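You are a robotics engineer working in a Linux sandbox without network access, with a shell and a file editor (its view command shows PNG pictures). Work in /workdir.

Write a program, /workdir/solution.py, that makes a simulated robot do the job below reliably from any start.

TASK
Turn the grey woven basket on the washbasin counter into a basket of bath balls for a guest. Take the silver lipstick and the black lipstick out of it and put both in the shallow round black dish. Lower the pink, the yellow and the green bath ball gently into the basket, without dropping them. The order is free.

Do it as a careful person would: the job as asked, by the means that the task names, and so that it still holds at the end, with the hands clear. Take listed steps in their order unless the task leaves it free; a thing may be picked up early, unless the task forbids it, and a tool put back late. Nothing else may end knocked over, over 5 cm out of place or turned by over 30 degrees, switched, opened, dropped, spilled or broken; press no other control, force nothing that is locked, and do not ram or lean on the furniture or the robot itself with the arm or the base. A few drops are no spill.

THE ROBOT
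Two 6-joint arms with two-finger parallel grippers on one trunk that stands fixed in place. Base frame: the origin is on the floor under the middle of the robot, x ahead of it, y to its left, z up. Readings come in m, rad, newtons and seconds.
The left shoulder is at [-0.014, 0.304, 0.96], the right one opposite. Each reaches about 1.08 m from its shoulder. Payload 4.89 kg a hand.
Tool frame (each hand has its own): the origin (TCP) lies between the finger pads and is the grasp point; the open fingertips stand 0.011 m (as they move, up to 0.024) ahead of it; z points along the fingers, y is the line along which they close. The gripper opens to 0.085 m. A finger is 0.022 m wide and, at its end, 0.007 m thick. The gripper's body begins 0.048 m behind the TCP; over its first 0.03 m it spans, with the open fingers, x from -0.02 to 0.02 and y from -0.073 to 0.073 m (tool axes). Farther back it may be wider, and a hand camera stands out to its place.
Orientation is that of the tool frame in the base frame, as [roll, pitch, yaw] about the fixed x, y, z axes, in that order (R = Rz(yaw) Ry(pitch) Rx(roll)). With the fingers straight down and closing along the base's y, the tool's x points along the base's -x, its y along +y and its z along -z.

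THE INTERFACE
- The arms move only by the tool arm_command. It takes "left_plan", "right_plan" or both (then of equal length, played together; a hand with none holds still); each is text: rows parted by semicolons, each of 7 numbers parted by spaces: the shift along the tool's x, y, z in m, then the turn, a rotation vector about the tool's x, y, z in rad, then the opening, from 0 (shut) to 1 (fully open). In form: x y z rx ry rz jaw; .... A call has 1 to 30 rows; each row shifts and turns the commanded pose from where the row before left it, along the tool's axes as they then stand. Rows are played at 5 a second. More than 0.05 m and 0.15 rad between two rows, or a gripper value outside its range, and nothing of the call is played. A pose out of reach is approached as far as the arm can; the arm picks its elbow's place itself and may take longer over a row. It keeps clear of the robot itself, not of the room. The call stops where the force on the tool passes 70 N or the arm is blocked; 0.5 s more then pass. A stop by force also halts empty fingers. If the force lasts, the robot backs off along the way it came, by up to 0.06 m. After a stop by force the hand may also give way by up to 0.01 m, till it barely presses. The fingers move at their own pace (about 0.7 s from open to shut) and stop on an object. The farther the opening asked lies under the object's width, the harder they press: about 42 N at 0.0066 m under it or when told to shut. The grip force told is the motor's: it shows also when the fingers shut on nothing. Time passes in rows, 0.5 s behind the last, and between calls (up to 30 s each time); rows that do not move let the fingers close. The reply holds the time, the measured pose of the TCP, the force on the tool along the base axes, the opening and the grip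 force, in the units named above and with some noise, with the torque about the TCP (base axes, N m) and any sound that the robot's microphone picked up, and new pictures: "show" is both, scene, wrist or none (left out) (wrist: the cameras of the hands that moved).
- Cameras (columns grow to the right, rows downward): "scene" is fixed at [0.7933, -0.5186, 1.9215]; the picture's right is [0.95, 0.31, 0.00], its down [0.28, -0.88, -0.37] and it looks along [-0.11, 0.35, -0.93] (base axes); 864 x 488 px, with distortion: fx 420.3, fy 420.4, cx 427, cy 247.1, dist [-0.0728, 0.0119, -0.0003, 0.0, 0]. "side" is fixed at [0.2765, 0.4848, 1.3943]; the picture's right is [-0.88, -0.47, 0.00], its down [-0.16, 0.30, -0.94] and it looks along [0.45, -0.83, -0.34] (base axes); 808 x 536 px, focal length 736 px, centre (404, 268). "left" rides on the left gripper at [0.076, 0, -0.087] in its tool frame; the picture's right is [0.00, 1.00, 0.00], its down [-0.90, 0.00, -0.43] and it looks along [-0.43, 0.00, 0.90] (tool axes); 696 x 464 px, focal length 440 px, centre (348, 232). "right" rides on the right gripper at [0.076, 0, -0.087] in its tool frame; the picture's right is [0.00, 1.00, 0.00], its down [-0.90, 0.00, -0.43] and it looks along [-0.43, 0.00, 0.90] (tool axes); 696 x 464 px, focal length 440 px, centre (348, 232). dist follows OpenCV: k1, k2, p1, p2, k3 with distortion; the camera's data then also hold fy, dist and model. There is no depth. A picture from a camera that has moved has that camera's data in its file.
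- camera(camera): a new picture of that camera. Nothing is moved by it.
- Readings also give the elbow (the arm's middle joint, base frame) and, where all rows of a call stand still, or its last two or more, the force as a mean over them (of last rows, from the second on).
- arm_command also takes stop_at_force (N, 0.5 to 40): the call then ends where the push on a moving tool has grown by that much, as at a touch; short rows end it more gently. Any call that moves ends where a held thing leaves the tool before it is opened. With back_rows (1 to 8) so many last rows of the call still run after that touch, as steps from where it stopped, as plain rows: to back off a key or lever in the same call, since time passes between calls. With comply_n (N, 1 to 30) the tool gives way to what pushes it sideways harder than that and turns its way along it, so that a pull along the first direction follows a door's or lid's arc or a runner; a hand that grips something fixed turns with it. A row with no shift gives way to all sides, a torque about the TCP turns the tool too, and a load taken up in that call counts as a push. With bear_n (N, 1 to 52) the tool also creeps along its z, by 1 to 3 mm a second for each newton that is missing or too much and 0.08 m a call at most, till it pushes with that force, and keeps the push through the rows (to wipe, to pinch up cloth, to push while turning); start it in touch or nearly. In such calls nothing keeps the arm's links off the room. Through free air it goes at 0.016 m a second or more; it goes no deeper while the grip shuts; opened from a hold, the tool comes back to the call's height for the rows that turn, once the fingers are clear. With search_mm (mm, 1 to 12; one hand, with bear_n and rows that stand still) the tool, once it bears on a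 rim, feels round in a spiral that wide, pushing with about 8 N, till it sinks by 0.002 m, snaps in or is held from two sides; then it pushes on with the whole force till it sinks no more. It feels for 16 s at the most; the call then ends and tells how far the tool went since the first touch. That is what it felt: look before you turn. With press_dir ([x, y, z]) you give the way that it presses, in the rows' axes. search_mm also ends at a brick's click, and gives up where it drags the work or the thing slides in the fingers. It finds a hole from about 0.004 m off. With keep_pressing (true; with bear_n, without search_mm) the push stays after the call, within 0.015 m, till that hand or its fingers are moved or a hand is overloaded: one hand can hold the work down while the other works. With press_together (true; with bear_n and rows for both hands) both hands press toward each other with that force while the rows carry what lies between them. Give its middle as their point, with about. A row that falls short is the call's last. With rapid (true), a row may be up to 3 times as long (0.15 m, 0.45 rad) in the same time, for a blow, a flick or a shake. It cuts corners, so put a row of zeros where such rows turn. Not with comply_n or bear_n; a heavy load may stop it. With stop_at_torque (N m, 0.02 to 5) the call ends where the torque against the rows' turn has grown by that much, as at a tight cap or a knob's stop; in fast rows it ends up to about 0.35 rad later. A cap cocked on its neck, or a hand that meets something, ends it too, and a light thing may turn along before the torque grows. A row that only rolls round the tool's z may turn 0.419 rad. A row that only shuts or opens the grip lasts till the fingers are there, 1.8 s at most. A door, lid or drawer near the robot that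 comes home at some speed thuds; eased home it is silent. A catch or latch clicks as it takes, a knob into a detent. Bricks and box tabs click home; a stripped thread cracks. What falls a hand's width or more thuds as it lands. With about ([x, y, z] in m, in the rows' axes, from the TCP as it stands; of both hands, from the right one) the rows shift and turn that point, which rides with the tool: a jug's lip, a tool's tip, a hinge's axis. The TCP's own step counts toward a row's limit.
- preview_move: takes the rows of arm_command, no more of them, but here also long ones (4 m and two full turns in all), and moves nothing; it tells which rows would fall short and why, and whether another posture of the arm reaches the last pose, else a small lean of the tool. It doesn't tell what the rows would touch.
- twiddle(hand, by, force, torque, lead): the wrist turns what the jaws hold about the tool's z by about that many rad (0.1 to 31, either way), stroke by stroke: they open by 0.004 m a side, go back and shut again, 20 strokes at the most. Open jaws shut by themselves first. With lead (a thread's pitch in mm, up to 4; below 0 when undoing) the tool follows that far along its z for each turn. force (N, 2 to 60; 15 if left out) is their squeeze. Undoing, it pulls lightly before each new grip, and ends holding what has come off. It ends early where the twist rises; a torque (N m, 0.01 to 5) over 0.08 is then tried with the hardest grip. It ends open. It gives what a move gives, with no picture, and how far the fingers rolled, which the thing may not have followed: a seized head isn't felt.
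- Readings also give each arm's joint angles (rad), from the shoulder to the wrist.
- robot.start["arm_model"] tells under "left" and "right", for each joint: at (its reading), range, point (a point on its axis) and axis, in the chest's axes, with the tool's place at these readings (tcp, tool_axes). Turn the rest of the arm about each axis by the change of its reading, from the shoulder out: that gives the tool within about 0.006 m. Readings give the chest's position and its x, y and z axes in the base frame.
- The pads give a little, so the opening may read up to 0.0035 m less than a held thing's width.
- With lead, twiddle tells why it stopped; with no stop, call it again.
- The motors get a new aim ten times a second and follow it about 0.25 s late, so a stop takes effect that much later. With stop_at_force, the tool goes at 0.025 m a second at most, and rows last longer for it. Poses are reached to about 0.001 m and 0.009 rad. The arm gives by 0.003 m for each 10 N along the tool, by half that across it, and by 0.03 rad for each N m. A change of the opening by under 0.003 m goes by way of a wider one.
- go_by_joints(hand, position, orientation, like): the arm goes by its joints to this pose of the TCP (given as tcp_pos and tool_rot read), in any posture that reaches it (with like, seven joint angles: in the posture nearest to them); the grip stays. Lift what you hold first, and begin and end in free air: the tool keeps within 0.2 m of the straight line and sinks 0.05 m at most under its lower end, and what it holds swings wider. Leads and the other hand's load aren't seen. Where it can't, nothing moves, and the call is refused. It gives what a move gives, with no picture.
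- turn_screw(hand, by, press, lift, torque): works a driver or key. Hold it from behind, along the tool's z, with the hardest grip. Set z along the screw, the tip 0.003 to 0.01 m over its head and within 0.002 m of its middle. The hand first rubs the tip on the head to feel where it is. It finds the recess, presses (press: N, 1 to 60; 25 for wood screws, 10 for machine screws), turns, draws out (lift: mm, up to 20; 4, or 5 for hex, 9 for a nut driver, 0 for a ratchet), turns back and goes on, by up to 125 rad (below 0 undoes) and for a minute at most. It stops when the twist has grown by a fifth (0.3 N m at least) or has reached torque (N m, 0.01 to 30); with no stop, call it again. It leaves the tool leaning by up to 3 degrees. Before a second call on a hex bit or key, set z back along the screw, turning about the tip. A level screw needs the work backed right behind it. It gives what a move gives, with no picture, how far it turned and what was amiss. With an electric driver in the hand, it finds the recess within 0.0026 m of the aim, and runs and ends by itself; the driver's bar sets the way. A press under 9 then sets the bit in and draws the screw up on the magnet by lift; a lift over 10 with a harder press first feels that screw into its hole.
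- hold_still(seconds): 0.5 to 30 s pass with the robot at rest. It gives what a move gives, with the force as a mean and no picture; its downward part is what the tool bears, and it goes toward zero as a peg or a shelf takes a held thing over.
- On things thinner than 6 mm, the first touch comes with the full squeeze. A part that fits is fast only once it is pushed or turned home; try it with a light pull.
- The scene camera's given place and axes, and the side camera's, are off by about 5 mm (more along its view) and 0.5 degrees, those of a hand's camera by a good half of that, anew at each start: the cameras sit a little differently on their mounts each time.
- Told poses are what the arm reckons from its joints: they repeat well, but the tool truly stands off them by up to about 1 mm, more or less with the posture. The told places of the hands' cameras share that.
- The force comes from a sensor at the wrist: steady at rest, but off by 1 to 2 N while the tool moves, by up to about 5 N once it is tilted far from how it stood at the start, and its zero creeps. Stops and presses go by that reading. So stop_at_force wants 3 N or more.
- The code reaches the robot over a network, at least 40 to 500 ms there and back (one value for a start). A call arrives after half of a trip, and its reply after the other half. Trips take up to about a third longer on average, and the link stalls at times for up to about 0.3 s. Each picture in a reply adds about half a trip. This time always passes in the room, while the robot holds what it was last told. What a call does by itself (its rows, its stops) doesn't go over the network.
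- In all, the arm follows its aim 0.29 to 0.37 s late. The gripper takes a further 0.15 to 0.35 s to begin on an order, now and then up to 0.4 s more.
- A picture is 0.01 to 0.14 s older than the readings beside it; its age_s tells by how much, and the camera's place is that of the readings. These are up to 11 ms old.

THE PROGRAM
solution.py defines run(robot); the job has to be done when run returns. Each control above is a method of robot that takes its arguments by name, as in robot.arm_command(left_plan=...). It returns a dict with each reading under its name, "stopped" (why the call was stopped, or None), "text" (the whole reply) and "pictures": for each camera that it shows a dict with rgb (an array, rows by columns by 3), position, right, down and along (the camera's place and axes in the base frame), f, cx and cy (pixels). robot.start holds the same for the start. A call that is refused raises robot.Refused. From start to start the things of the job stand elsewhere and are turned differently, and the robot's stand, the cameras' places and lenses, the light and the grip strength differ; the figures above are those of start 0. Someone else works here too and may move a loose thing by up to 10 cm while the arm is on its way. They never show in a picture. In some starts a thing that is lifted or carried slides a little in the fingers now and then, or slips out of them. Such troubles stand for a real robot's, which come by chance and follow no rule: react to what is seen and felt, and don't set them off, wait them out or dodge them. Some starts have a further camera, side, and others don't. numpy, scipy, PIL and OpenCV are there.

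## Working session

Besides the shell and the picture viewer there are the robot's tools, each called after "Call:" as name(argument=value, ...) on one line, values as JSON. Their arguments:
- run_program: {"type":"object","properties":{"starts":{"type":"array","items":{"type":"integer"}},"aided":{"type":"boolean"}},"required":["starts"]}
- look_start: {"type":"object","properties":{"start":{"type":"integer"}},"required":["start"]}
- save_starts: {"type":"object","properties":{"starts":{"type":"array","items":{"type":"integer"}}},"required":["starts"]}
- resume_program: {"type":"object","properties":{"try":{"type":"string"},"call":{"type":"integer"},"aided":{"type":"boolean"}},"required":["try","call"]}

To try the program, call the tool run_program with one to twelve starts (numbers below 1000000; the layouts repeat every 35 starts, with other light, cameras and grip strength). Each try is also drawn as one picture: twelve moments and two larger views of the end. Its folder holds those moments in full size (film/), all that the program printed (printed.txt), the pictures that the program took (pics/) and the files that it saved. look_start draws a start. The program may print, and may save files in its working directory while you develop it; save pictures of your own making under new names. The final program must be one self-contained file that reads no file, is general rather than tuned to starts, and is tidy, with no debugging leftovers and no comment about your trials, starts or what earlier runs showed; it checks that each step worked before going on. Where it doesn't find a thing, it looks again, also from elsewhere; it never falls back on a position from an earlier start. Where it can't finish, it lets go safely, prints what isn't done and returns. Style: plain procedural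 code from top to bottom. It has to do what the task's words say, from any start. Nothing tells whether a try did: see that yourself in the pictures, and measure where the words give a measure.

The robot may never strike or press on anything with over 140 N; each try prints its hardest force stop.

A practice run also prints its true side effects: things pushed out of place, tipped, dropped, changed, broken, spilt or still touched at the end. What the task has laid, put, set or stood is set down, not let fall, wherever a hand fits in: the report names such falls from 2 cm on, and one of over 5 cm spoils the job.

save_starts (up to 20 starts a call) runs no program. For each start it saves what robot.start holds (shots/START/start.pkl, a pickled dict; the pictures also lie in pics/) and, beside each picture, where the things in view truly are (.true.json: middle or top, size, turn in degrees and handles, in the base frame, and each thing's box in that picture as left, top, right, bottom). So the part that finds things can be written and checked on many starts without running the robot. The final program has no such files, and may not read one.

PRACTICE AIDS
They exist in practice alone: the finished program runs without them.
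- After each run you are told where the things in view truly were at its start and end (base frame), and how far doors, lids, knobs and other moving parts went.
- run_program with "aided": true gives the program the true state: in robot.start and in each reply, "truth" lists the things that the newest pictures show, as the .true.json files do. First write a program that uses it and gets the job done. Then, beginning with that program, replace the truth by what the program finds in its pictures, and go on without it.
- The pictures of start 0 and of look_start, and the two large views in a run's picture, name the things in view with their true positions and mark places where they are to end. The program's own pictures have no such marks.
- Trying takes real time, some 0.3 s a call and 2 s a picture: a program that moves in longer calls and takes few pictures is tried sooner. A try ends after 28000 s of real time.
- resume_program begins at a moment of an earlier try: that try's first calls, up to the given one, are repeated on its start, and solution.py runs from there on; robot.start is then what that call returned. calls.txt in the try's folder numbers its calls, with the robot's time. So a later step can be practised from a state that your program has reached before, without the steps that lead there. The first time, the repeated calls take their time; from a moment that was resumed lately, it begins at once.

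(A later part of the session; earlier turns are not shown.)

```bash
cd /workdir; cat src/c_robot.py
```

```text
# ---------------------------------------------------------------- the robot's shape and reach

def finger_joint(width):
    """Sideways place and height behind the TCP of the joint that carries a finger."""
    side = width / 2 + 0.0075
    return side, 0.0775 - np.sqrt(0.0575 ** 2 - (side - 0.0132) ** 2)


def tip_ahead(width):
    return 0.0445 - finger_joint(width)[1]


@lru_cache(maxsize=None)
def finger_points(width):
    """Points along the outer edges of both fingers and their links, in the tool frame."""
    side, joint = finger_joint(width)
    swing = np.arcsin(0.037 / 0.0575) - np.arcsin((side - 0.0132) / 0.0575)
    crank = (0.0371 + 0.0315 * np.cos(swing) + 0.0038 * np.sin(swing),
             0.0835 - 0.0315 * np.sin(swing) + 0.0038 * np.cos(swing))
    pad, tip = width / 2, -tip_ahead(width)
    outer = [(0.011, pad, tip), (0.011, pad + 0.0065, tip), (0.011, pad + 0.0125, tip + 0.006),
             (0.011, pad + 0.0125, tip + 0.037), (0.0135, pad + 0.0145, tip + 0.039),
             (0.0135, side + 0.021, joint + 0.001), (0.0135, side + 0.0242, joint + 0.0055), (0.0135, *crank)]
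    inner = [(0.0195, side + 0.0055, joint - 0.004), (0.0195, 0.019, 0.074)]
    back = [(0.0, y, h) for _, y, h in outer[1:4]]
    points = []
    for line, spacing in ((outer, 0.0035), (back, 0.006), (inner, 0.012)):
        for a, b in zip(line, line[1:]):
            count = int(np.linalg.norm(np.subtract(a, b)) / spacing) + 1
            points.extend(np.linspace(a, b, count, endpoint=False))
        points.append(line[-1])
    return np.unique(np.concatenate([np.array(points) * (sx, sy, -1) for sx in (1, -1) for sy in (1, -1)]), axis=0)


def hand_spheres(width):
    """The whole hand as rows of x, y, z and radius in the tool frame."""
    fingers = finger_points(round(width, 4))
    body = [(0, y, -h, r) for y, h, r in ((0, 0.066, 0.02), (0.022, 0.08, 0.023), (-0.022, 0.08, 0.023))]
    body += [(0, 0, -h, 0.041) for h in (0.115, 0.14, 0.165)]
    body += [(-0.042, y, -h, 0.019) for y in (-0.008, 0.008) for h in (0.092, 0.112)]
    body += [(0.08, 0, -0.1, 0.024), (0.05, 0, -0.115, 0.012)]
    return np.vstack([np.c_[fingers, np.zeros(len(fingers))], body])


def read_arm(start, hand):
    """Link lengths from the arm's model. The left arm is handled as the mirror image of a right one."""
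    model = start["arm_model"][hand]
    point, axis = np.array(model["point"]), np.array(model["axis"])
    mirror = np.array([1.0, 1.0 if hand == "right" else -1.0, 1.0])
    offsets = (point - point[0]) @ axis[1] * mirror[1]
    return SimpleNamespace(
        mirror=mirror, base=(point[0] + start["chest position"]) * mirror,
        upper_offset=offsets[1], fore_offset=offsets[3], wrist_offset=offsets[5],
        upper=np.linalg.norm(np.cross(point[3] - point[1], axis[1])), fore=np.linalg.norm(point[4] - point[3]),
        wrist=abs((point[6] - point[5]) @ axis[5]), tool=abs((model["tcp"] - point[5]) @ axis[6]),
        limits=np.array(model["range"])[[0, 1, 3, 4, 5, 6]])


def wrist_axes(arm, places, pointing):
    """For mirrored tool places and directions: wrist centre, arm heading, arm plane's normal, wrist link."""
    centre = places - arm.tool * pointing
    away = centre - arm.base
    heading = np.arctan2(away[:, 1], away[:, 0]) - np.arcsin(np.minimum(arm.wrist_offset / apart(centre, arm.base), 1))
    normal = np.stack([-np.sin(heading), np.cos(heading), 0 * heading], -1)
    return centre, heading, normal, unit(np.cross(pointing, normal))


def posture(arm, places, turns):
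    """Joint angles, whether they are usable, and the arm as spheres, for many tool poses."""
    pointing, across = turns[:, :, 2] * arm.mirror, turns[:, :, 0] * arm.mirror
    centre, heading, normal, link = wrist_axes(arm, places * arm.mirror, pointing)
    ahead = np.cross(normal, UP)
    wrist = centre - arm.wrist * link
    out, up = np.sum((wrist - arm.base) * ahead, -1), wrist[:, 2] - arm.base[2]
    bend = np.arccos(np.clip((out ** 2 + up ** 2 - arm.upper ** 2 - arm.fore ** 2) / (2 * arm.upper * arm.fore), -1, 1))
    lift = np.arctan2(out, up) - np.arctan2(arm.fore * np.sin(bend), arm.upper + arm.fore * np.cos(bend))
    dip = np.arctan2(-link[:, 2], np.sum(link * ahead, -1))
    swing = np.arccos(np.clip(np.sum(pointing * normal, -1), -1, 1))
    roll = np.arctan2(np.sum(across * np.cross(link, pointing), -1), -np.sum(across * link, -1))
    joints = np.stack([heading, lift, bend, lift + bend - dip, swing, roll], -1)
    usable = np.all((joints > arm.limits[:, 0] + 0.12) & (joints < arm.limits[:, 1] - 0.12), -1)
    usable &= (bend > 0.25) & (np.sin(swing) > 0.4)
    upper = arm.upper * (np.sin(lift)[:, None] * ahead + np.cos(lift)[:, None] * UP)
    shoulder, elbow = arm.base + arm.upper_offset * normal, arm.base + upper + arm.fore_offset * normal
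    fore_end = wrist + (arm.fore_offset - arm.wrist_offset) * normal
    links = [(shoulder, shoulder + upper, 0.064, 6), (shoulder + upper, elbow, 0.064, 3),
             (elbow, fore_end, 0.044, 10), (fore_end - 0.02 * normal, wrist, 0.042, 5),
             (wrist - 0.02 * link, centre, 0.042, 4), (centre - 0.02 * pointing, centre + 0.05 * pointing, 0.042, 3)]
    spheres = np.concatenate([np.linspace(a, b, count, axis=1) for a, b, _, count in links], 1) * arm.mirror
    radii = np.concatenate([[radius] * count for _, _, radius, count in links])
    return joints, usable, spheres, radii


def rolled(arm, places, pointing, roll):
    """Tool orientations from the fingers' direction and the angle of the last joint."""
    mirrored = pointing * arm.mirror
    link = wrist_axes(arm, places * arm.mirror, mirrored)[3]
    across = (np.sin(roll)[:, None] * np.cross(link, mirrored) - np.cos(roll)[:, None] * link) * arm.mirror
    return np.stack([across, np.cross(pointing, across), pointing], -1)


def hand_turns(angles):
    """Fingers-down orientations for rows of heading of the tool's x, lean about its x and lean about its y."""
    return Rotation.from_euler("ZXY", np.asarray(angles) + (0, np.pi, 0)).as_matrix()


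def placed(places, turns, points):
    """Tool frame points in the base frame for many poses."""
    return (places[:, None] + points @ turns.transpose(0, 2, 1)).astype(np.float32)


# ---------------------------------------------------------------- clearances

def box_gap(points, low, high):
    return np.linalg.norm(np.maximum(np.maximum(low - points, points - high), 0), axis=-1)


def upright_gap(sideways, above):
    """Distance to an upright body, from the distances to its outline and over its top."""
    return np.hypot(np.maximum(sideways, 0), np.maximum(above, 0)) + np.minimum(np.maximum(sideways, above), 0)


def rod_gap(points, a, b):
    along = np.clip((points - a) @ (b - a) / np.sum((b - a) ** 2), 0, 1)
    return np.linalg.norm(points - a - along[..., None] * (b - a), axis=-1)


def room_gap(job, points):
    local = np.concatenate([to_local(job.counter, points), points[..., 2:] - COUNTER_Z], -1)
    return np.min([box_gap(local, low, high) for low, high in KEEP_OUT], 0) - job.doubt


def basin_gap(job, points):
    scaled = (to_local(job.counter, points) - BASIN_MIDDLE) / BASIN_RADII
    return (np.linalg.norm(scaled, axis=-1) - 1) * min(BASIN_RADII)


def thing_gap(job, points, skip):
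    """Distance to the counter top and to what stands on it, apart from the thing to skip."""
    height = points[..., 2] - COUNTER_Z
    gaps = [upright_gap(-COUNTER_SIZE[0] - to_local(job.counter, points)[..., 0], height),
            upright_gap(basin_gap(job, points), height - BASIN_RIM)]
    if job.basket is not None and skip is not job.basket:
        beyond = np.max(np.abs(to_local(job.basket, points)) - BASKET_INNER - BASKET_WALL / 2, -1)
        gaps += [upright_gap(np.abs(beyond) - BASKET_WALL / 2, height - BASKET_HEIGHT),
                 upright_gap(beyond, points[..., 2] - FLOOR_Z)]
    if job.dish is not None:
        gaps.append(upright_gap(np.abs(apart(points, job.dish) - DISH_RADIUS) - 0.003, height - DISH_HEIGHT))
        gaps += [upright_gap(apart(points, post) - POST_RADIUS - 0.004, height - POST_HEIGHT - 0.005)
                 for post in job.posts]
    gaps += [np.linalg.norm(points - ball, axis=-1) - BALL_RADIUS for ball in job.balls.values()
             if ball is not skip and not (skip is job.basket and in_basket(job, ball))]
    for stick in job.sticks:
        if stick is not skip:
            inset = unit(stick[1] - stick[0]) * 0.007
            gaps.append(rod_gap(points, stick[0] + inset, stick[1] - inset) - STICK_RADIUS - 0.001)
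    return np.min(gaps, 0)


def clearance(job, hand, places, turns, width, skip=None, load=()):
    """For many poses: slack toward the room and the other arm (below 0 where unusable), and gap to the things."""
    slack, gap = np.full(len(places), -1.0), np.full(len(places), -1.0)
    _, usable, spheres, radii = posture(job.arms[hand], places, turns)
    body = np.vstack([hand_spheres(width), *load])
    own = hand_spheres(width)
    coarse = own[(own[:, 3] > 0) | (np.arange(len(own)) % 3 == 0)]
    other = job.resting[hand]
    for rows in np.array_split(np.flatnonzero(usable), usable.sum() // 500 + 1):
        arm = spheres[rows].astype(np.float32)
        between = np.linalg.norm(arm[:, ::2, None] - other[:, :3], axis=-1) - radii[::2, None] - other[:, 3]
        slack[rows] = np.minimum(np.min(room_gap(job, arm) - radii, 1) - ARM_MARGIN, between.min((1, 2)) - 0.04)
        rows, arm = rows[slack[rows] > -0.02], arm[slack[rows] > -0.02]
        room = room_gap(job, placed(places[rows], turns[rows], coarse[:, :3])) - coarse[:, 3]
        slack[rows] = np.minimum(slack[rows], room.min(1) - ROOM_MARGIN)
        slack[rows] = np.minimum(slack[rows], np.min(thing_gap(job, arm[:, 9:], skip) - radii[9:], 1) - ARM_MARGIN)
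        rows = rows[slack[rows] > -0.02]
        gap[rows] = np.min(thing_gap(job, placed(places[rows], turns[rows], body[:, :3]), skip) - body[:, 3], 1)
    return slack, gap


def strain(job, hand, places, turns, slack):
    """Cost of poses for being near the room or the end of reach, far from the present pose, or like a failed one."""
    arm = job.arms[hand]
    joints = posture(arm, places, turns)[0]
    now = posture(arm, *(part[None] for part in job.aim[hand]))[0][0]
    cost = 40 * np.maximum(0.02 - slack, 0) + 1.5 * np.maximum(0.6 - joints[:, 2], 0)
    cost += 0.08 * np.abs(joints[:, 5] - now[5]) + 0.5 * (hand != job.hand)
    cost += 0.4 * (np.einsum("nij,ij->n", turns, job.aim[hand][1]) < 2.997)
    for place, turn in job.failed_poses:
        cost += (apart(places, place) < 0.012) & (np.einsum("nij,ij->n", turns, turn) > 2.85)
    return np.where(slack >= 0, cost, np.inf)


def rate(job, hand, places, turns, width, hover, wanted, skip=None, load=()):
    """Cost of working at poses that are reached straight down from the hover height; wanted is a roomy gap."""
    cost = np.full(len(places), np.inf)
    slack, gap = clearance(job, hand, places, turns, width, skip, load)
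    rows = np.flatnonzero((slack >= 0) & (gap > -0.0005))
    above = clearance(job, hand, at_height(places[rows], hover), turns[rows], width, skip, load)[0]
    cost[rows] = strain(job, hand, places[rows], turns[rows], np.minimum(slack[rows], above))
    return cost + 4 * np.maximum(1 - gap / wanted, 0) ** 2


# ---------------------------------------------------------------- moving

def measured_pose(reading, hand):
    turn = Rotation.from_euler("xyz", reading[hand + "_tool_rot"]).as_matrix()
    return np.array(reading[hand + "_tcp_pos"], float), turn


def straight(arm, a, b, step, turn_step):
    """Poses along the straight way from pose a to pose b, with the last joint turning evenly."""
    rolls = posture(arm, np.array([a[0], b[0]]), np.array([a[1], b[1]]))[0][:, 5]
    fine = np.linspace(0, 1, 9)
    for _ in range(2):
        places = a[0] + fine[:, None] * (b[0] - a[0])
        pointing = unit(a[1][:, 2] + fine[:, None] * (b[1][:, 2] - a[1][:, 2]))
        turns = rolled(arm, places, pointing, rolls[0] + fine * (rolls[1] - rolls[0]))
        sweep = Rotation.from_matrix(turns[:-1].transpose(0, 2, 1) @ turns[1:]).magnitude().max() * (len(fine) - 1)
        fine = np.linspace(0, 1, int(max(np.linalg.norm(b[0] - a[0]) / step, sweep / turn_step)) + 2)
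    return places, turns


def command(job, hand, rows, **options):
    jaw = np.clip(job.width[hand] / FULL_OPENING, 0, 1)
    plan = "; ".join(" ".join("%.5f" % value for value in (*row, jaw)) for row in rows)
    try:
        job.reading = job.robot.arm_command(**{hand + "_plan": plan}, **options)
    except job.robot.Refused as refusal:
        raise Setback("a move was refused: %s" % refusal)
    return job.reading["stopped"]


def move(job, place, turn=None, step=0.04, touch=None):
    """Move the working hand straight to a pose. With touch (N), stop at contact; tells if it stopped.

    Rows count from the commanded pose, which is not told: it is tracked, and drawn toward the readings.
    """
    hand = job.hand
    start = job.aim[hand]
    goal = (place, start[1] if turn is None else turn)
    places, turns = straight(job.arms[hand], start, goal, step, 0.12)
    back = turns[:-1].transpose(0, 2, 1)
    shifts = np.einsum("nij,nj->ni", back, np.diff(places, axis=0))
    rows = np.c_[shifts, Rotation.from_matrix(back @ turns[1:]).as_rotvec()]
    options = {"stop_at_force": touch} if touch else {}
    for first in range(0, len(rows), 30):
        stopped = command(job, hand, rows[first:first + 30], **options)
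        reached = measured_pose(job.reading, hand)
        if stopped or np.linalg.norm(reached[0] - places[min(first + 30, len(rows))]) > 0.006:
            job.aim[hand] = reached
            if not touch:
                raise Setback("a move ended early: %s" % (stopped or "the hand fell short"))
            return True
    job.aim[hand] = ((goal[0] + reached[0]) / 2, Rotation.from_matrix([goal[1], reached[1]]).mean().as_matrix())
    return False


def set_opening(job, width):
    """Open or shut the working hand and return the width that it then reads."""
    job.width[job.hand] = width
    command(job, job.hand, [[0] * 6] * 2)
    return job.reading[job.hand + "_opening"]


def travel(job, place, turn):
    """Take the working hand to a pose in free air, by way of other poses where the straight way isn't clear."""
    hand, arm = job.hand, job.arms[job.hand]
    width = job.reading[hand + "_opening"] if job.load else job.width[hand]
    load = job.load.spheres if job.load else ()
    ends = np.array([job.aim[hand][0], place]), np.array([job.aim[hand][1], turn])
    rolls = posture(arm, *ends)[0][:, 5]
    random = np.random.default_rng(0)
    share = np.r_[[0, 1] * 3, random.random(150)]
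    shift = np.vstack([np.outer([0.02, 0.02, 0.05, 0.05, 0.1, 0.1], UP), random.normal((0, 0, 0.05), 0.08, (150, 3))])
    places = ends[0][0] + share[:, None] * (ends[0][1] - ends[0][0]) + shift
    pointing = ends[1][0, :, 2] + share[:, None] * (ends[1][1, :, 2] - ends[1][0, :, 2])
    pointing[6:] += random.normal(0, 0.15, (150, 3))
    share[6:] = np.clip(share[6:] + random.normal(0, 0.4, 150), 0, 1)
    turns = rolled(arm, places, unit(pointing), rolls[0] + share * (rolls[1] - rolls[0]))
    places, turns = np.vstack([ends[0], places]), np.vstack([ends[1], turns])
    slack, gap = clearance(job, hand, places, turns, width, load=load)
    keep = np.r_[0, 1, 2 + np.flatnonzero((slack[2:] > 0) & (gap[2:] > PATH_MARGIN))[:50]]
    places, turns, slack, gap = places[keep], turns[keep], slack[keep], gap[keep]
    rolls = posture(arm, places, turns)[0][:, 5]
    length = np.linalg.norm(places[:, None] - places, axis=-1) + 0.03 * np.abs(rolls[:, None] - rolls) + 0.03
    clear = set()
    for _ in range(300):
        total, before = dijkstra(length, indices=0, return_predecessors=True)
        if not np.isfinite(total[1]):
            break
        route = [1]
        while route[0] != 0:
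            route.insert(0, before[route[0]])
        for a, b in zip(route, route[1:]):
            if (a, b) not in clear:
                way = straight(arm, (places[a], turns[a]), (places[b], turns[b]), 0.01, 0.1)
                way_slack, way_gap = clearance(job, hand, *way, width, load=load)
                if (way_slack.min() < min(0, slack[a], slack[b]) - 0.002
                        or way_gap.min() < min(PATH_MARGIN, gap[a], gap[b]) - 0.001):
                    length[a, b] = length[b, a] = 0
                    break
                clear.add((a, b))
        else:
            for node in route[1:]:
                move(job, places[node], turns[node], step=0.03 if job.load else 0.04)
            return
    raise Setback("no clear way for the %s hand" % hand)


def take_over(job, hand):
    """Make this the working hand; the other one first goes back to where it began."""
    if hand != job.hand:
        travel(job, *job.home[job.hand])
        job.hand = hand
```

```bash
cd /workdir; cat src/d_plan.py
```

```text
# ---------------------------------------------------------------- choosing grasps and places

def choice(hand, places, turns, cost, **more):
    best = int(np.argmin(cost))
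    return SimpleNamespace(hand=hand, place=places[best], turn=turns[best], cost=cost[best], entry=np.zeros(3), **more)


def cheapest(choices, what):
    best = min(choices, key=lambda option: option.cost, default=None)
    if best is None or not np.isfinite(best.cost):
        raise Setback("no clear pose to " + what)
    return best


def headings(count):
    return np.arange(count) * 2 * np.pi / count


def stick_load(stick, place, turn):
    """A lipstick as it lies in a hand that grips it at this pose."""
    ends = (stick - place) @ turn
    inset = unit(ends[1] - ends[0]) * STICK_RADIUS
    spheres = np.c_[np.linspace(ends[0] + inset, ends[1] - inset, 6), np.full(6, STICK_RADIUS)]
    return SimpleNamespace(colour=None, source=stick, ends=ends, spheres=spheres, up=UP @ turn,
                           width=2 * STICK_RADIUS, carry=STICK_HOVER)


def ball_load(colour, ball, up):
    spheres = np.r_[held_centre(), BALL_RADIUS][None]
    return SimpleNamespace(colour=colour, source=ball, spheres=spheres, up=up, width=2 * BALL_RADIUS, carry=BALL_HOVER)


def best_grasp(job, hand, thing, places, turns, cost, openings, carry, wanted):
    """The cheapest of many grasps of a thing, with the wider of two openings where there is room for it."""
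    narrow = cost + rate(job, hand, places, turns, openings[1], carry, wanted, skip=thing) + 0.4
    wide, rows = np.full(len(cost), np.inf), np.argsort(narrow)[:40]
    wide[rows] = cost[rows] + rate(job, hand, places[rows], turns[rows], openings[0], carry, wanted, skip=thing)
    opening = openings[0] if wide.min() < narrow.min() else openings[1]
    return choice(hand, places, turns, np.minimum(wide, narrow), hover=EMPTY_HOVER, opening=opening)


def stick_grasp(job, hand, stick, lean):
    """The best grasp of a lipstick with a given lean about the line along which the fingers close."""
    axis = unit(stick[1] - stick[0])
    if stands(stick):
        heading, side_lean, behind, aside = combinations(headings(48), [0], [0.011, 0.008], [0, -0.004, 0.004]).T
        grip = stick[1] - behind[:, None] * axis
        cost = 150 * (0.011 - behind) + 100 * np.abs(aside)
    else:
        heading, side_lean, along, aside = combinations(
            np.arctan2(axis[1], axis[0]) + headings(2), np.arange(-4, 5) * 0.1, np.arange(-3, 4) * 0.008, [0]).T
        behind = 0.007 - 0.011 * abs(np.sin(lean)) - 0.018 * np.abs(side_lean)
        grip = stick.mean(0) + along[:, None] * axis
        cost = 60 * np.abs(along) + 4 * np.abs(side_lean) + np.where(behind > -0.0025, 0, np.inf)
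    turns = hand_turns(np.c_[heading, side_lean, np.full(len(heading), lean)])
    places = grip - aside[:, None] * turns[:, :, 0] - (tip_ahead(2 * STICK_RADIUS) - behind)[:, None] * turns[:, :, 2]
    grasp = best_grasp(job, hand, stick, places, turns, cost + 2 * abs(lean), STICK_OPENINGS, STICK_HOVER, 0.005)
    grasp.load = stick_load(stick, grasp.place, grasp.turn)
    return grasp


def set_down_pose(job, hand, load, up, spots, floor, spot_cost=0.0):
    """The best pose at which to set a held thing down on one of the spots; up, in tool axes, is to point upward."""
    spot_cost = np.full(len(spots), spot_cost)
    for post in job.posts:
        spot_cost = spot_cost + 15 * np.maximum(0.06 - apart(spots, post), 0)
    for stick in job.sticks:
        if stick is not load.source:
            spot_cost = spot_cost + 40 * np.maximum(0.04 - apart(spots, stick.mean(0)), 0)
    heading, spot = combinations(headings(36), np.arange(len(spots))).T
    spot = spot.astype(int)
    turns = (Rotation.from_euler("z", heading[:, None]) * Rotation.align_vectors([UP], [up])[0]).as_matrix()
    lowest = np.min(load.spheres[:, :3] @ up - load.spheres[:, 3])
    places = at_height(spots[spot] - (turns @ load.spheres[:, :3].mean(0))[:, :2], floor - lowest)
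    opening = load.width + 0.009
    cost = rate(job, hand, places + 0.004 * UP, turns, opening, load.carry, 0.008, load.source, load.spheres)
    return choice(hand, places, turns, cost + spot_cost[spot], hover=load.carry, opening=opening)


def plan_stick_place(job, hand, load):
    """In the dish if this grip allows it, else in the middle of the basket, where another grip can be taken."""
    if not stands(load.source):
        axis = unit(load.ends[1] - load.ends[0])
        ups = unit(combinations([-0.45, 0, 0.45], [-0.3, 0, 0.3], [-1]))
        poses = [set_down_pose(job, hand, load, up, job.dish + 0.012 * ring(8), DISH_FLOOR_Z, 3 * abs(up @ axis))
                 for up in ups if abs(up @ axis) < 0.5]
        return min(poses, key=lambda pose: pose.cost)
    poses = [set_down_pose(job, hand, load, load.up, job.dish + 0.021 * ring(12), DISH_FLOOR_Z)]
    if poses[0].cost > 4 and apart(load.source.mean(0), job.basket) > 0.022:
        spots = to_base(job.basket, combinations([-0.016, 0, 0.016], [-0.006, 0, 0.006]))
        poses.append(set_down_pose(job, hand, load, load.up, spots, FLOOR_Z, 5 + 30 * apart(spots, job.basket)))
    return min(poses, key=lambda pose: pose.cost)


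def stick_plans(job, sticks):
    """The more promising grasps of these lipsticks, each with the cost of setting it down added."""
    leans = np.radians([0, -10, 10, -18, 18, -26, 26, -32, 32, -38, 38, -44, 44, -50, 50])
    grasps = [stick_grasp(job, hand, stick, lean) for stick in sticks for hand in job.arms for lean in leans]
    complete = []
    for grasp in sorted(grasps, key=lambda option: option.cost):
        if grasp.cost < min([np.inf] + [option.cost - 0.4 for option in complete]):
            grasp.cost += plan_stick_place(job, grasp.hand, grasp.load).cost
            complete.append(grasp)
    return complete


def plan_stick(job):
    """The grasp of a lipstick that is easiest both to make and to take to the dish."""
    return cheapest(stick_plans(job, sticks_to_move(job)), "take a lipstick")


@lru_cache(maxsize=None)
def release_turns():
    """Hand orientations, in the basket's axes, among which a ball's release is chosen."""
    return hand_turns(combinations(headings(60), np.radians([-30, -24, -18, -12, -6, 0, 6, 12, 18, 24, 30]),
                                   np.radians([-36, -24, -12, 0, 12, 24, 36])))


def in_steps(lifts):
    return np.clip(np.ceil(lifts / LIFT_STEP), 0, 255).astype(np.uint8)


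@lru_cache(maxsize=None)
def wall_lifts():
    """How far over the floor a held ball must stay for the fingers to open, by orientation and spot."""
    points = placed(-release_turns() @ held_centre(), release_turns(), finger_points(RELEASE_OPENING))
    over_rim = in_steps(RIM_Z + 0.001 - FLOOR_Z - BALL_MIDDLE - points[:, :, 2:])
    walls = []
    for axis, spots in enumerate(SPOTS):
        outside = np.abs(points[:, :, axis, None] + spots.astype(np.float32)) > BASKET_INNER[axis] - 0.001
        fits = np.abs(spots) + BALL_RADIUS < BASKET_INNER[axis] - 0.001
        walls.append(np.where(fits, np.max(outside * over_rim, 1), 255))
    return np.maximum(walls[0][:, :, None], walls[1][:, None, :])


@lru_cache(maxsize=None)
def neighbour_lifts():
    """The lift that another ball forces, by orientation and by the offset between the two spots."""
    turns, fingers = release_turns(), finger_points(RELEASE_OPENING)
    x, y = (np.r_[spots + spots[0], spots[1:] + spots[-1]].astype(np.float32) for spots in SPOTS)
    lifts = np.tile(np.sqrt(np.maximum(0.0505 ** 2 - x[:, None] ** 2 - y ** 2, 0)), (len(turns), 1, 1))
    tips = fingers[(fingers[:, 2] > 0.012) | (np.abs(fingers[:, 2] - 0.002) < 0.002)]
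    for point in placed(-turns @ held_centre(), turns, tips).transpose(1, 2, 0)[..., None, None]:
        square = (0.026 ** 2 - (point[0] + x[:, None]) ** 2) - (point[1] + y) ** 2
        np.maximum(lifts, (square > 0) * (np.sqrt(np.abs(square)) - point[2]), out=lifts)
    return in_steps(lifts)


def held_centre():
    return (tip_ahead(2 * BALL_RADIUS) - BALL_GRIP) * UP


def next_to(lifts, beside, spot):
    """The lifts once a further ball lies at a spot."""
    _, columns, rows = lifts.shape
    i, j = (int(np.argmin(np.abs(spots + value))) for spots, value in zip(SPOTS, spot))
    return np.maximum(lifts, beside[:, i:i + columns, j:j + rows])


def lift_cost(lifts):
    return (lifts * np.float32(LIFT_STEP / 0.006)) ** 2


def release_options(job, hand):
    """The hand orientations that can be used at the basket where it stands, with their lifts.

    Those that leave the ball high up are taken only where there are few others.
    """
    lowest = wall_lifts().min((1, 2)) * LIFT_STEP
    turns, kept = Rotation.from_euler("z", job.basket[2]).as_matrix() @ release_turns(), []
    for rows in (np.flatnonzero(lowest < 0.022), np.flatnonzero((lowest >= 0.022) & (lowest < 0.036))):
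        if not kept or 0 < len(kept[0]) < 100:
            trial = SimpleNamespace(hand=hand, turns=turns[rows], lifts=wall_lifts()[rows])
            kept.append(rows[np.isfinite(rate_releases(job, trial, lift_cost(trial.lifts) + off_middle())[2])])
    rows = np.concatenate(kept) if len(kept[0]) else [np.argmax(lowest)]
    return SimpleNamespace(hand=hand, turns=turns[rows], lifts=wall_lifts()[rows], beside=neighbour_lifts()[rows],
                           low_ones=len(kept[0]))


def off_middle():
    return (30 * np.hypot(SPOTS[0][:, None], SPOTS[1])).astype(np.float32)


def rate_releases(job, options, spot_cost, most=None):
    """For each orientation, or the most promising, at its cheapest spot: the tool's place, the lift, the cost."""
    rows = np.arange(len(spot_cost))
    i, j = np.unravel_index(spot_cost.reshape(len(rows), -1).argmin(1), spot_cost.shape[1:])
    lift, cost = options.lifts[rows, i, j] * LIFT_STEP, np.full(len(rows), np.inf)
    balls = at_height(to_base(job.basket, np.c_[SPOTS[0][i], SPOTS[1][j]]), FLOOR_Z + BALL_MIDDLE + lift)
    places = balls - options.turns @ held_centre()
    rows = np.argsort(spot_cost[rows, i, j])[:most]
    cost[rows] = spot_cost[rows, i[rows], j[rows]] + rate(
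        job, options.hand, places[rows], options.turns[rows], RELEASE_OPENING, BALL_HOVER, 0.003, skip=job.basket)
    return places, lift, cost


def can_push(spots, corner, other):
    """Whether a ball at a spot has a free way to a corner past another ball, and room for the fingers behind it."""
    way = corner - spots
    along = np.clip(np.sum((other - spots) * way, -1) / np.sum(way ** 2, -1), 0, 1)
    fingers = spots - (BALL_RADIUS + 0.011) * unit(way)
    free = (apart(spots + along[..., None] * way, other) > 0.047) & (apart(fingers, other) > 0.04)
    return free & np.all(np.abs(fingers) < BASKET_INNER - 0.016, -1)


def spot_costs(options, taken):
    """Lifts and costs for the next ball, given the spots taken; the second ball leaves room for the third."""
    lifts = options.lifts
    for spot in taken:
        lifts = next_to(lifts, options.beside, spot)
    cost = lift_cost(lifts) + off_middle() * (len(taken) == 0)
    if len(taken) == 1:
        lowest = lifts.min(0)
        after = np.full(lowest.shape, lift_cost(255))
        for corner in CORNER_SPOTS:
            pushable = can_push(combinations(*SPOTS), corner, taken[0]).reshape(after.shape)
            after[pushable] = np.minimum(after[pushable], lift_cost(next_to(lifts, options.beside, corner).min()) + 4)
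        useful = np.argsort(lifts.min((1, 2)))[:600]
        some, beside = lifts[useful], options.beside[useful]
        for i, j in zip(*np.unravel_index(np.argsort(lowest, axis=None)[:200], lowest.shape)):
            after[i, j] = min(after[i, j], lift_cost(next_to(some, beside, (SPOTS[0][i], SPOTS[1][j])).min()))
        cost += after
    return lifts, cost


def spots_taken(job, without=None):
    return [to_local(job.basket, ball) for ball in job.balls.values() if in_basket(job, ball) and ball is not without]


def basket_place(job, hand, up=-UP):
    """The best pose at which to let go of a ball; up, in tool axes, is the way that its top faces."""
    options = release_options(job, hand)
    options.lifts, cost = spot_costs(options, spots_taken(job))
    cost += 2 * np.arccos(options.turns[:, 2] @ up * 0.9999)[:, None, None]
    places, lift, cost = rate_releases(job, options, cost, 150)
    pose = choice(hand, places, options.turns, cost, hover=BALL_HOVER, opening=RELEASE_OPENING)
    pose.lift = lift[np.argmin(cost)]
    ball, roomy = pose.place + pose.turn @ held_centre(), BASKET_INNER - BALL_RADIUS - 0.007
    pose.entry = at_height(to_base(job.basket, np.clip(to_local(job.basket, ball), -roomy, roomy)) - ball[:2], 0)
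    return pose


def ball_grasp(job, hand, ball, up=None):
    """The best grasp of a bath ball, with the way up near the given one in tool axes; leans far only if it must."""
    for count, step, most in ((24, 12, 36), (48, 6, 60)):
        side_leans, leans = np.arange(-24, 25, min(step, 8)), np.arange(-most, most + 1, step)
        turns = hand_turns(combinations(headings(count), np.radians(side_leans), np.radians(leans)))
        tipping = 2 * np.arccos(turns[:, 2] @ (-UP if up is None else up) * 0.9999)
        places = ball - turns @ held_centre()
        grasp = best_grasp(job, hand, ball, places, turns, tipping, BALL_OPENINGS, BALL_HOVER, 0.008)
        if np.isfinite(grasp.cost):
            break
    return grasp


def plan_ball(job):
    """The grasp of a bath ball that is easiest, leaning much as the hand will have to lean in the basket."""
    grasps = []
    for hand in sorted(job.arms, key=lambda name: name != job.hand):
        if any(grasp.cost < 5 for grasp in grasps):
            break
        release = basket_place(job, hand)
        for colour in balls_to_move(job) if np.isfinite(release.cost) else ():
            grasp = ball_grasp(job, hand, job.balls[colour], release.turn[2])
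            grasp.cost += (apart(grasp.place, job.aim[hand][0]) > 0.04) + 100 * max(release.lift - 0.012, 0)
            grasp.load = ball_load(colour, job.balls[colour], grasp.turn[2])
            grasps.append(grasp)
    return cheapest(grasps, "take a bath ball")


def push_pose(job, hand, ball, goal, cramped):
    """The best way to slide a ball in the basket to a goal with a side or the back of the shut fingers."""
    way, leans = unit(goal - ball), np.radians(np.arange(-42, 43, 6) if cramped else np.arange(-32, 33, 8))
    askews, heights = (np.arange(-2, 3) * 0.3, [0.005, 0.011]) if cramped else ([0, -0.3, 0.3], [-0.002, 0.005])
    quarter, askew, side_lean, lean, high = combinations(range(4), askews, leans, leans, heights).T
    facing = Rotation.from_euler("z", quarter[:, None] * np.pi / 2).as_matrix()
    turns = hand_turns(np.c_[np.arctan2(way[1], way[0]) + askew, side_lean, lean]) @ facing
    contact = facing[:, 0] * (BALL_RADIUS + np.array([0.011, 0.011, 0])) + np.outer(tip_ahead(0) + high, UP)
    places = ball - np.einsum("nij,nj->ni", turns, contact) - 0.003 * way
    shift = goal - ball + 0.003 * way
    cost = 2 * np.abs(lean) + np.abs(side_lean) + 2 * np.abs(askew) + 150 * np.maximum(high, 0) + 0.5 * (quarter % 2)
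    for share in (0, 1):
        rows = np.isfinite(cost)
        cost[rows] += rate(job, hand, places[rows] + share * shift, turns[rows], 0.0, EMPTY_HOVER, 0.004, skip=ball)
    return choice(hand, places, turns, cost, ball=ball, shift=shift, hover=EMPTY_HOVER, opening=0.0)


def plan_push(job):
    """A push of a ball into a corner that lets the next balls be lowered further, or None if none is worth it."""
    if not spots_taken(job):
        return None
    options = max((release_options(job, hand) for hand in job.arms), key=lambda option: option.low_ones)
    present = spot_costs(options, spots_taken(job))[1].min()
    goals = []
    for ball in job.balls.values():
        spot, others = to_local(job.basket, ball), spots_taken(job, ball)
        for corner in CORNER_SPOTS if in_basket(job, ball) else ():
            if apart(corner, spot) > 0.004 and all(can_push(spot, corner, other) for other in others):
                forecast = spot_costs(options, others + [corner])[1].min()
                if forecast < present - 2.5:
                    goals.append((ball, at_height(to_base(job.basket, corner), ball[2]), forecast))
    best = None
    for cramped in (False, True):
        for ball, goal, forecast in sorted(goals, key=lambda each: each[2]):
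            for hand in job.arms if forecast + 5 * cramped < (best.cost - 3 if best else np.inf) else ():
                push = push_pose(job, hand, ball, goal, cramped)
                push.cost += forecast
                if push.cost < (best.cost if best else present + 5):
                    best = push
    return best


def with_basket_shifted(job, shift):
    """What the counter would be like with the basket shifted, leaving out what is in it."""
    balls = {colour: job.balls[colour] for colour in balls_to_move(job)}
    sticks = [stick for stick in job.sticks if not in_basket(job, stick.mean(0))]
    return SimpleNamespace(**{**vars(job), "basket": job.basket + shift, "balls": balls, "sticks": sticks})


def freedom(job, shift):
    """The logarithm of the number of ways in which a hand could let a ball go low in the shifted basket."""
    count = max(release_options(with_basket_shifted(job, shift), hand).low_ones for hand in job.arms)
    return np.log(np.clip(count, 1, ROOMY))


def can_slide(job, shift):
    """Whether the basket's way is free, and it then leaves room to take the balls."""
    after = with_basket_shifted(job, shift)
    frames = np.linspace(job.basket, after.basket, 6)
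    walls = at_height(moved_by(frames, rim_outline(BASKET_WALL, 12))[:, :, 0], COUNTER_Z + 0.015)
    gaps = [thing_gap(after, walls, after.basket), room_gap(job, walls),
            to_local(job.counter, walls)[..., 0] + COUNTER_SIZE[0] - 0.01]
    gaps = np.min(gaps + [apart(walls, ball) - BALL_RADIUS - 0.01 for ball in after.balls.values()], 0)
    return np.all(gaps[1:] > np.minimum(gaps[0] - 0.001, 0.003))


def within_reach(job):
    """How many of the things that are still to be moved, and are outside the basket, can be grasped."""
    balls = [any(np.isfinite(ball_grasp(job, hand, job.balls[colour]).cost) for hand in job.arms)
             for colour in balls_to_move(job)]
    sticks = [any(np.isfinite(grasp.cost) for grasp in stick_plans(job, [stick]))
              for stick in sticks_to_move(job) if not in_basket(job, stick.mean(0))]
    return sum(balls + sticks)


def rim_grasp(job, shift):
    """The best grasp of the basket's wall with which to shift it."""
    quarter, flip, along, lean = combinations(range(4), [0, 2], [-0.03, 0, 0.03], np.radians(range(-40, 41, 10))).T
    facing = job.basket[2] + quarter * np.pi / 2
    turns = hand_turns(np.c_[facing + (flip + 1) * np.pi / 2, 0 * lean, lean])
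    grips = to_base((*job.basket[:2], facing), np.c_[BASKET_INNER[quarter.astype(int) % 2] + BASKET_WALL / 2, along])
    places = at_height(grips, RIM_Z - 0.014) - tip_ahead(BASKET_WALL) * turns[:, :, 2]
    cost = 2 * np.abs(lean) + 20 * np.abs(along) + (0 if can_slide(job, shift) else np.inf)
    grasps = []
    for hand in job.arms:
        total = cost + rate(job, hand, places, turns, RIM_OPENING, EMPTY_HOVER, 0.005)
        total += rate(with_basket_shifted(job, shift), hand, places + shift, turns, RIM_OPENING, EMPTY_HOVER, 0.005)
        grasps.append(choice(hand, places, turns, total, hover=EMPTY_HOVER, opening=RIM_OPENING))
    return min(grasps, key=lambda grasp: grasp.cost)


def plan_shift(job):
    """A shift of the basket out of a cramped or far place, or None if none is needed or worth it."""
    best, most = None, freedom(job, np.zeros(3)) + 0.1
    shifts = combinations(np.arange(-6, 7) * 0.012, np.arange(-6, 7) * 0.012, [0])
    for shift in sorted(shifts, key=np.linalg.norm):
        effort = 6 * np.linalg.norm(shift) + 0.1 * (np.linalg.norm(sum(job.shifts, shift)) > SMALL_SHIFT)
        if np.log(ROOMY) - effort > most and can_slide(job, shift):
            merit = freedom(job, shift) - effort
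            if (merit > most and np.isfinite(rim_grasp(job, shift).cost)
                    and within_reach(with_basket_shifted(job, shift)) >= within_reach(job)):
                best, most = shift, merit
    return best


def plan_clearing(job):
    """A shift of the basket that frees a thing which is hemmed in by it, or None."""
    now = within_reach(job)
    outside = len(balls_to_move(job)) + sum(not in_basket(job, stick.mean(0)) for stick in sticks_to_move(job))
    if now == outside:
        return None
    for shift in at_height([size * way for size in (0.025, 0.04, 0.06) for way in ring(16)], 0):
        if can_slide(job, shift) and np.isfinite(rim_grasp(job, shift).cost):
            if within_reach(with_basket_shifted(job, shift)) > now:
                return shift
    return None
```

```bash
cd /workdir; cat src/e_task.py; cat src/z_log.py
```

```text
# ---------------------------------------------------------------- the job

def sticks_to_move(job):
    return [stick for stick in job.sticks if not in_dish(job, stick.mean(0))]


def sticks_in_basket(job):
    return any(in_basket(job, stick.mean(0)) for stick in job.sticks)


def balls_to_move(job):
    return [colour for colour, ball in job.balls.items() if not in_basket(job, ball)]


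def basket_displaced(job):
    return job.basket is not None and np.linalg.norm(sum(job.shifts)) > SMALL_SHIFT


def look_at(job, target, distance):
    """Take a hand camera to a clear pose over the target, a new one each time, and look."""
    turns = hand_turns(combinations(headings(24), np.radians([-15, 0, 15]), np.radians([-30, -15, 0, 15, 30])))
    sight = turns @ unit(np.array([-0.33, 0.0, 0.94]))
    cameras = target - distance * sight
    places = cameras - turns @ CAMERA_PLACE
    cost = 3 * np.arccos(-sight[:, 2]) + sum(np.linalg.norm(cameras - view, axis=-1) < 0.06 for view in job.views)
    views = []
    for hand in [job.hand] if job.load else job.arms:
        slack, gap = clearance(job, hand, places, turns, job.width[hand], load=job.load.spheres if job.load else ())
        slack[gap <= 0.02] = -1
        views.append(choice(hand, places, turns, cost + strain(job, hand, places, turns, slack)))
    view = cheapest(views, "look from")
    take_over(job, view.hand)
    travel(job, view.place, view.turn)
    job.views = job.views[-3:] + [view.place + view.turn @ CAMERA_PLACE]
    look(job)


def missing(job):
    """Names of the things whose place is not known."""
    held = job.load.colour or "lipstick" if job.load else None
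    names = [name for name in ("basket", "dish") if getattr(job, name) is None]
    names += [colour + " bath ball" for colour in COLOURS if colour not in job.balls and colour != held]
    return names + ["lipstick"] * (2 - len(job.sticks) - (held == "lipstick"))


def post_unsure(job):
    return job.dish is not None and np.ptp(job.posts, axis=0).max() > 0.015


def survey(job):
    """Look over the counter, from more and more places while something is missing or unsure."""
    job.surveying = True
    for number, (u, v, distance) in enumerate(SURVEY_POINTS):
        look_at(job, at_height(to_base(job.counter, (u, v)), COUNTER_Z), distance)
        if job.basket is not None and "lipstick" in missing(job):
            look_at(job, at_height(job.basket, RIM_Z), 0.16 if number % 2 else 0.22)
        if job.dish is not None and ("lipstick" in missing(job) or post_unsure(job)):
            look_at(job, at_height(job.dish, COUNTER_Z + POST_HEIGHT / 2), 0.24)
        if not (missing(job) or job.doubt or post_unsure(job)):
            break
    job.surveying, job.unfound = False, len(missing(job))


def hover_over(job, plan, pose=None):
    """Go over the planned pose, look and plan anew, until the new plan is for the spot that was looked at.

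    Returns that pose, or None if the look shows that there is nothing to do.
    """
    pose, before = pose or plan(), None
    for _ in range(5):
        if pose is None:
            return None
        take_over(job, pose.hand)
        if not job.load and job.width[job.hand] != pose.opening:
            set_opening(job, pose.opening)
        travel(job, at_height(pose.place + pose.entry, pose.hover), pose.turn)
        if before and pose.hand == before.hand and apart(pose.place, before.place) < 0.02:
            return pose
        look(job)
        if job.basket is None or job.dish is None:
            break
        before, pose = pose, plan()
    raise Setback("the things are not where they were")


def lower(job, *places):
    """Go down by way of these places, slowly to the last, until a touch; returns the height left over it."""
    for place in places:
        slow = place is places[-1]
        if move(job, place, step=0.002 if slow else 0.005, touch=3 if slow else 4):
            break
    return job.aim[job.hand][0][2] - places[-1][2]


def rise(job, height):
    """Go straight up to a height, slowly at first."""
    place = job.aim[job.hand][0]
    if place[2] < height - 0.04:
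        move(job, place + 0.03 * UP, step=0.008)
    if place[2] < height - 0.001:
        move(job, at_height(place, height), step=0.02)


def holding(job):
    return abs(job.reading[job.hand + "_opening"] - job.load.width) < 0.008


def pick_up(job, plan):
    """Grip a thing and lift it. A ball that reads narrow is held above its middle, and is gripped anew."""
    grasp = hover_over(job, lambda: plan(job))
    if lower(job, grasp.place + 0.004 * UP, grasp.place) > 0.002:
        raise Setback("the fingers met something on the way down")
    job.load = grasp.load
    if 0.04 < set_opening(job, 0.0) < 2 * BALL_RADIUS - 0.0024 and job.load.colour:
        set_opening(job, grasp.opening)
        move(job, grasp.place + 0.003 * grasp.turn[:, 2], step=0.002, touch=3)
        set_opening(job, 0.0)
    if not holding(job):
        job.load = None
        set_opening(job, grasp.opening)
        raise Setback("the grip missed")
    job.sticks = [stick for stick in job.sticks if stick is not job.load.source]
    job.balls.pop(job.load.colour, None)
    rise(job, job.load.carry)


def let_go(job, opening):
    """Open the hand, note where the thing was left, and draw the hand up."""
    place, turn = job.aim[job.hand]
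    if job.load.colour:
        job.balls[job.load.colour] = at_height(place + turn @ job.load.spheres[0, :3], FLOOR_Z + BALL_MIDDLE)
    else:
        job.sticks.append(place + job.load.ends @ turn.T)
    job.load = None
    set_opening(job, opening)
    rise(job, EMPTY_HOVER)


def put_stick(job):
    """Lower the lipstick until it touches, and let go only if that is at the height planned."""
    pose = hover_over(job, lambda: cheapest([plan_stick_place(job, job.hand, job.load)], "set the lipstick down"))
    dish = job.dish
    touched = move(job, pose.place + 0.02 * UP, step=0.005, touch=4)
    if not touched:
        look(job)
        if job.dish is None or apart(job.dish, dish) > 0.008:
            raise Setback("the dish has moved")
        touched = move(job, pose.place - (0.01 + 0.008 * len(job.failed_poses)) * UP, step=0.002, touch=3)
    if not touched or job.aim[job.hand][0][2] > pose.place[2] + 0.018:
        raise Setback("the lipstick did not come to rest where it should")
    let_go(job, pose.opening)
    look(job)


def put_ball(job):
    """Lower the ball into the basket as far as the fingers fit, and let go only if it is near the floor."""
    pose = hover_over(job, lambda: cheapest([basket_place(job, job.hand, job.load.up)], "lower the ball"))
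    to_rim = RIM_Z - FLOOR_Z - BALL_MIDDLE - pose.lift
    depth = 0.004 if pose.lift < 0.002 else 0.001
    way = [pose.place + max(to_rim - 0.03, 0.004) * UP, pose.place - depth * UP]
    if pose.entry.any():
        way.insert(0, pose.place + pose.entry + max(to_rim - 0.006, 0.008) * UP)
    lift = lower(job, *way) + pose.lift - depth
    if lift > min(max(0.015, pose.lift + 0.004) + 0.003 * len(job.failed_poses), 0.046):
        raise Setback("the ball could not be lowered nearer than %.0f mm to the basket's floor" % (1000 * lift))
    let_go(job, pose.opening)
    look_at(job, at_height(job.basket, RIM_Z), 0.2)


def make_room(job, push):
    """Push a ball in the basket toward a corner, and look where it has come to lie."""
    job.pushes += 1
    push = hover_over(job, lambda: plan_push(job), push)
    if push is None:
        return
    if lower(job, push.place + 0.004 * UP, push.place) > 0.002:
        raise Setback("the fingers met something in the basket")
    move(job, push.place + push.shift, step=0.003, touch=7)
    push.ball += job.aim[job.hand][0] - push.place - 0.003 * unit(push.shift)
    move(job, job.aim[job.hand][0] - 0.002 * unit(push.shift))
    rise(job, push.hover)
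    look_at(job, at_height(job.basket, RIM_Z), 0.2)


def shift_basket(job, shift):
    """Slide the basket by its wall. The shifts are noted, so that they can be undone one by one."""
    job.slides += 1
    grasp = hover_over(job, lambda: cheapest([rim_grasp(job, shift)], "slide the basket"))
    if lower(job, grasp.place + 0.004 * UP, grasp.place) > 0.002:
        raise Setback("the fingers met something at the basket's wall")
    if set_opening(job, 0.0) > 0.001:
        move(job, grasp.place + shift + 0.001 * UP, step=0.003, touch=12)
    made = at_height(job.aim[job.hand][0] - grasp.place, 0)
    for thing in [*job.sticks, *job.balls.values()]:
        thing += made * np.all(in_basket(job, thing))
    job.basket = job.basket + made
    if job.shifts and np.linalg.norm(job.shifts[-1] + made) < 0.008:
        job.shifts.pop()
    else:
        job.shifts.append(made)
    set_opening(job, grasp.opening)
    rise(job, grasp.hover)
    look_at(job, at_height(job.basket, RIM_Z), 0.22)


def next_step(job):
    """Do what comes next, going by what was last seen. Tells whether there was anything to do."""
    balls_first = len(job.failed_poses) > 3 and balls_to_move(job) and not sticks_in_basket(job)
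    if job.surveying or len(missing(job)) > job.unfound:
        survey(job)
    elif job.basket is None or job.dish is None:
        raise Setback("the basket or the dish is not to be seen")
    elif job.load:
        (put_ball if job.load.colour else put_stick)(job)
    elif len(job.failed_poses) > 1 and job.slides < 5 and (shift := plan_clearing(job)) is not None:
        shift_basket(job, shift)
    elif balls_to_move(job) and job.slides < 4 and (shift := plan_shift(job)) is not None:
        shift_basket(job, shift)
    elif sticks_to_move(job) and not balls_first:
        pick_up(job, plan_stick)
    elif balls_to_move(job) and job.pushes < 8 and (push := plan_push(job)):
        make_room(job, push)
    elif balls_to_move(job):
        pick_up(job, plan_ball)
    elif basket_displaced(job) and job.slides < 10:
        shift_basket(job, -job.shifts[-1])
    else:
        survey(job)
        return bool(sticks_to_move(job) or balls_to_move(job))
    return True


def recover(job, setback):
    """After a setback: find out whether the load is still held, and draw the hand up."""
    print("Setback:", setback)
    job.failed_poses.append(job.aim[job.hand])
    job.surveying = True
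    job.reading = job.robot.hold_still(seconds=1.0)
    if job.load and not holding(job):
        job.load = None
    try:
        rise(job, job.load.carry if job.load else EMPTY_HOVER)
    except Setback as further:
        print("Setback:", further)


def begin(robot):
    start = robot.start
    arms = {hand: read_arm(start, hand) for hand in ("right", "left")}
    home = {hand: measured_pose(start, hand) for hand in arms}
    resting = {}
    for hand, other in (("right", "left"), ("left", "right")):
        place, turn = home[other]
        _, _, spheres, radii = posture(arms[other], place[None], turn[None])
        gripper = np.r_[place - 0.05 * turn[:, 2], 0.11]
        resting[hand] = np.vstack([np.c_[spheres[0], radii][::2], gripper]).astype(np.float32)
    return SimpleNamespace(
        robot=robot, reading=start, hand="right", arms=arms, home=home, aim=dict(home), resting=resting,
        width=dict.fromkeys(arms, FULL_OPENING), load=None, failed_poses=[], pushes=0, slides=0, shifts=[],
        mountings={}, whites={hand: [] for hand in arms}, views=[], surveying=True, unfound=0,
        counter=None, doubt=0.025, basket=None, dish=None, posts=[], post_votes=None, balls={}, sticks=[], sightings=[])


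def set_aside(job):
    """Put what is held down on a free part of the counter."""
    spots = to_base(job.counter, combinations(np.arange(-0.48, -0.2, 0.04), np.arange(-0.32, -0.05, 0.04)))
    pose = cheapest([set_down_pose(job, job.hand, job.load, job.load.up, spots, COUNTER_Z)], "set the load aside")
    travel(job, at_height(pose.place, pose.hover), pose.turn)
    lower(job, pose.place + 0.01 * UP, pose.place - 0.008 * UP)
    let_go(job, pose.opening)


def finish(job):
    """Leave the hands empty and clear of the counter, and say what is not done."""
    for attempt in range(4):
        try:
            if job.load:
                set_aside(job)
            while attempt < 2 and basket_displaced(job) and job.slides < 10:
                shift_basket(job, -job.shifts[-1])
            travel(job, *job.home[job.hand])
            break
        except Setback as setback:
            recover(job, setback)
    undone = ["the %s was not found" % name for name in missing(job)]
    undone += ["a lipstick is not in the dish" for _ in sticks_to_move(job)]
    undone += ["the %s bath ball is not in the basket" % colour for colour in balls_to_move(job)]
    undone += ["the basket is not back in its place"] * bool(basket_displaced(job))
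    undone += ["the hand still holds something"] * bool(job.load)
    if undone:
        print("Not done:", "; ".join(undone))
    else:
        print("Done: the lipsticks are in the dish, the balls in the basket.")


def run(robot):
    job = begin(robot)
    first_look(job)
    if job.counter is None:
        print("Not done: no camera shows the washbasin counter, so nothing was moved.")
        return
    for _ in range(60):
        held = job.load
        try:
            if len(job.failed_poses) > 7 or not next_step(job):
                break
            if held and not job.load:
                job.failed_poses = []
        except Setback as setback:
            recover(job, setback)
    finish(job)


import pickle, time, builtins
def print(*a):
    t=' '.join(str(x) for x in a)
    with open('log.txt','a') as f: f.write(t+'\n')
    if FAKE or t.startswith(('Setback','Done','Not done')): builtins.print(t)
class Logged:
    def __init__(s, robot): s.r=robot; s.start=robot.start; s.Refused=robot.Refused; s.n=0; s.log=[]; s.job=None; s.t0=time.process_time()
    def note(s,name,r,kw):
        s.n+=1; j=s.job; h=j.hand if j else 'right'
        if name=='camera':
            p=r['pictures'][kw['camera']]; q=dict(p); q['rgb']=cv2.imencode('.png',p['rgb'])[1]
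            s.log.append(dict(call=s.n,camera=kw['camera'],picture=q,truth=r.get('truth'),reading={k:v for k,v in j.reading.items() if k not in('pictures','truth')},
                 state=pickle.dumps({k:getattr(j,k) for k in vars(j) if k not in('robot','reading')})))
            if not FAKE: pickle.dump(s.log,open('looks.pkl','wb'))
            print('#%d camera %s'%(s.n,kw['camera'])); return r
        extra=[l for l in r['text'].split('\n') if not l.startswith(('left_','right_','chest','clock','right joints','left joints'))]
        if VERBOSE or extra: print('#%d t%.1f cpu%.0f'%(s.n,r['clock'],time.process_time()-s.t0),name[:4],h[0],np.round(r[h+'_tcp_pos'],4).tolist(),np.degrees(r[h+'_tool_rot']).round().tolist(),'F',r[h+'_contact_force'],'w',r[h+'_opening'],[e[:110] for e in extra] or '')
        return r
    def arm_command(s,**kw): return s.note('arm',s.r.arm_command(**kw),kw)
    def hold_still(s,**kw): return s.note('hold',s.r.hold_still(**kw),kw)
    def camera(s,**kw): return s.note('camera',s.r.camera(**kw),kw)
VERBOSE=True; FAKE=False
_begin=begin
def begin(robot):
    w=Logged(robot); job=_begin(w); w.job=job
    if not FAKE: pickle.dump(robot.start,open('start.pkl','wb'))
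    return job
def _trace(name):
    f=globals()[name]
    def g(job,*a,**k):
        t=time.process_time()
        if name not in PLANS: print('==',name,*[getattr(x,'__name__','') for x in a])
        r=f(job,*a,**k)
        if name in PLANS and r is not None:
            ang=np.degrees(Rotation.from_matrix(r.turn).as_euler('ZXY' )); b=job.basket
            lean=np.degrees(np.arccos(-r.turn[2,2]*.999999))
            print('   ',name,r.hand,r.place.round(4),'lean %.0f cost %.2f'%(lean,r.cost),'lift %.1f'%(r.lift*1000) if hasattr(r,'lift') else '','fc %.1f'%r.forecast if hasattr(r,'forecast') else '','%.1fs'%(time.process_time()-t))
        return r
    g.__name__=name; globals()[name]=g
_ps=plan_shift
def plan_shift(job):
    t=time.process_time(); g=_ps(job); print('    freedom %d'%np.exp(freedom(job,np.zeros(3))+1e-9),'' if g is None else 'shift %s -> %d'%(to_local((0,0,job.counter[2]),g).round(3),np.exp(freedom(job,g)+1e-9)),'%.0fs'%(time.process_time()-t)); return g
PLANS=('plan_stick','plan_ball','plan_push','basket_place')
for _n in PLANS+('survey','pick_up','put_stick','put_ball','make_room','shift_basket','recover'): _trace(_n)
_look=look
def look(job):
    t=time.process_time(); _look(job); T=job.robot.log[-1]['truth'] or []; msg=[]
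    place=job.aim[job.hand][0]
    for x in T:
        n=x.get('name',x.get('kind','')); c=np.array(x.get('centre',[0,0,0]))
        if 'woven basket' in n and job.basket is not None: msg.append('bk %.0f'%(1e3*apart(job.basket,c)))
        if 'ring dish' in n and job.dish is not None: msg.append('di %.0f'%(1e3*apart(job.dish,c)))
        if 'fizzer' in n and not (job.load and np.linalg.norm(c-place)<.04): msg.append('b %.0f'%min([999]+[1e3*apart(o,c) for o in job.balls.values()]))
        if 'lipstick' in n and not (job.load and np.linalg.norm(c-place)<.06): msg.append('s %.0f'%min([999]+[1e3*apart(o.mean(0),c) for o in job.sticks]))
    print('    saw[%d]'%(len(job.robot.log)-1),' '.join(msg),'posts',len(job.posts),'MISSING %s'%missing(job) if missing(job) else '','doubt' if job.doubt else '','%.1fs'%(time.process_time()-t))
```

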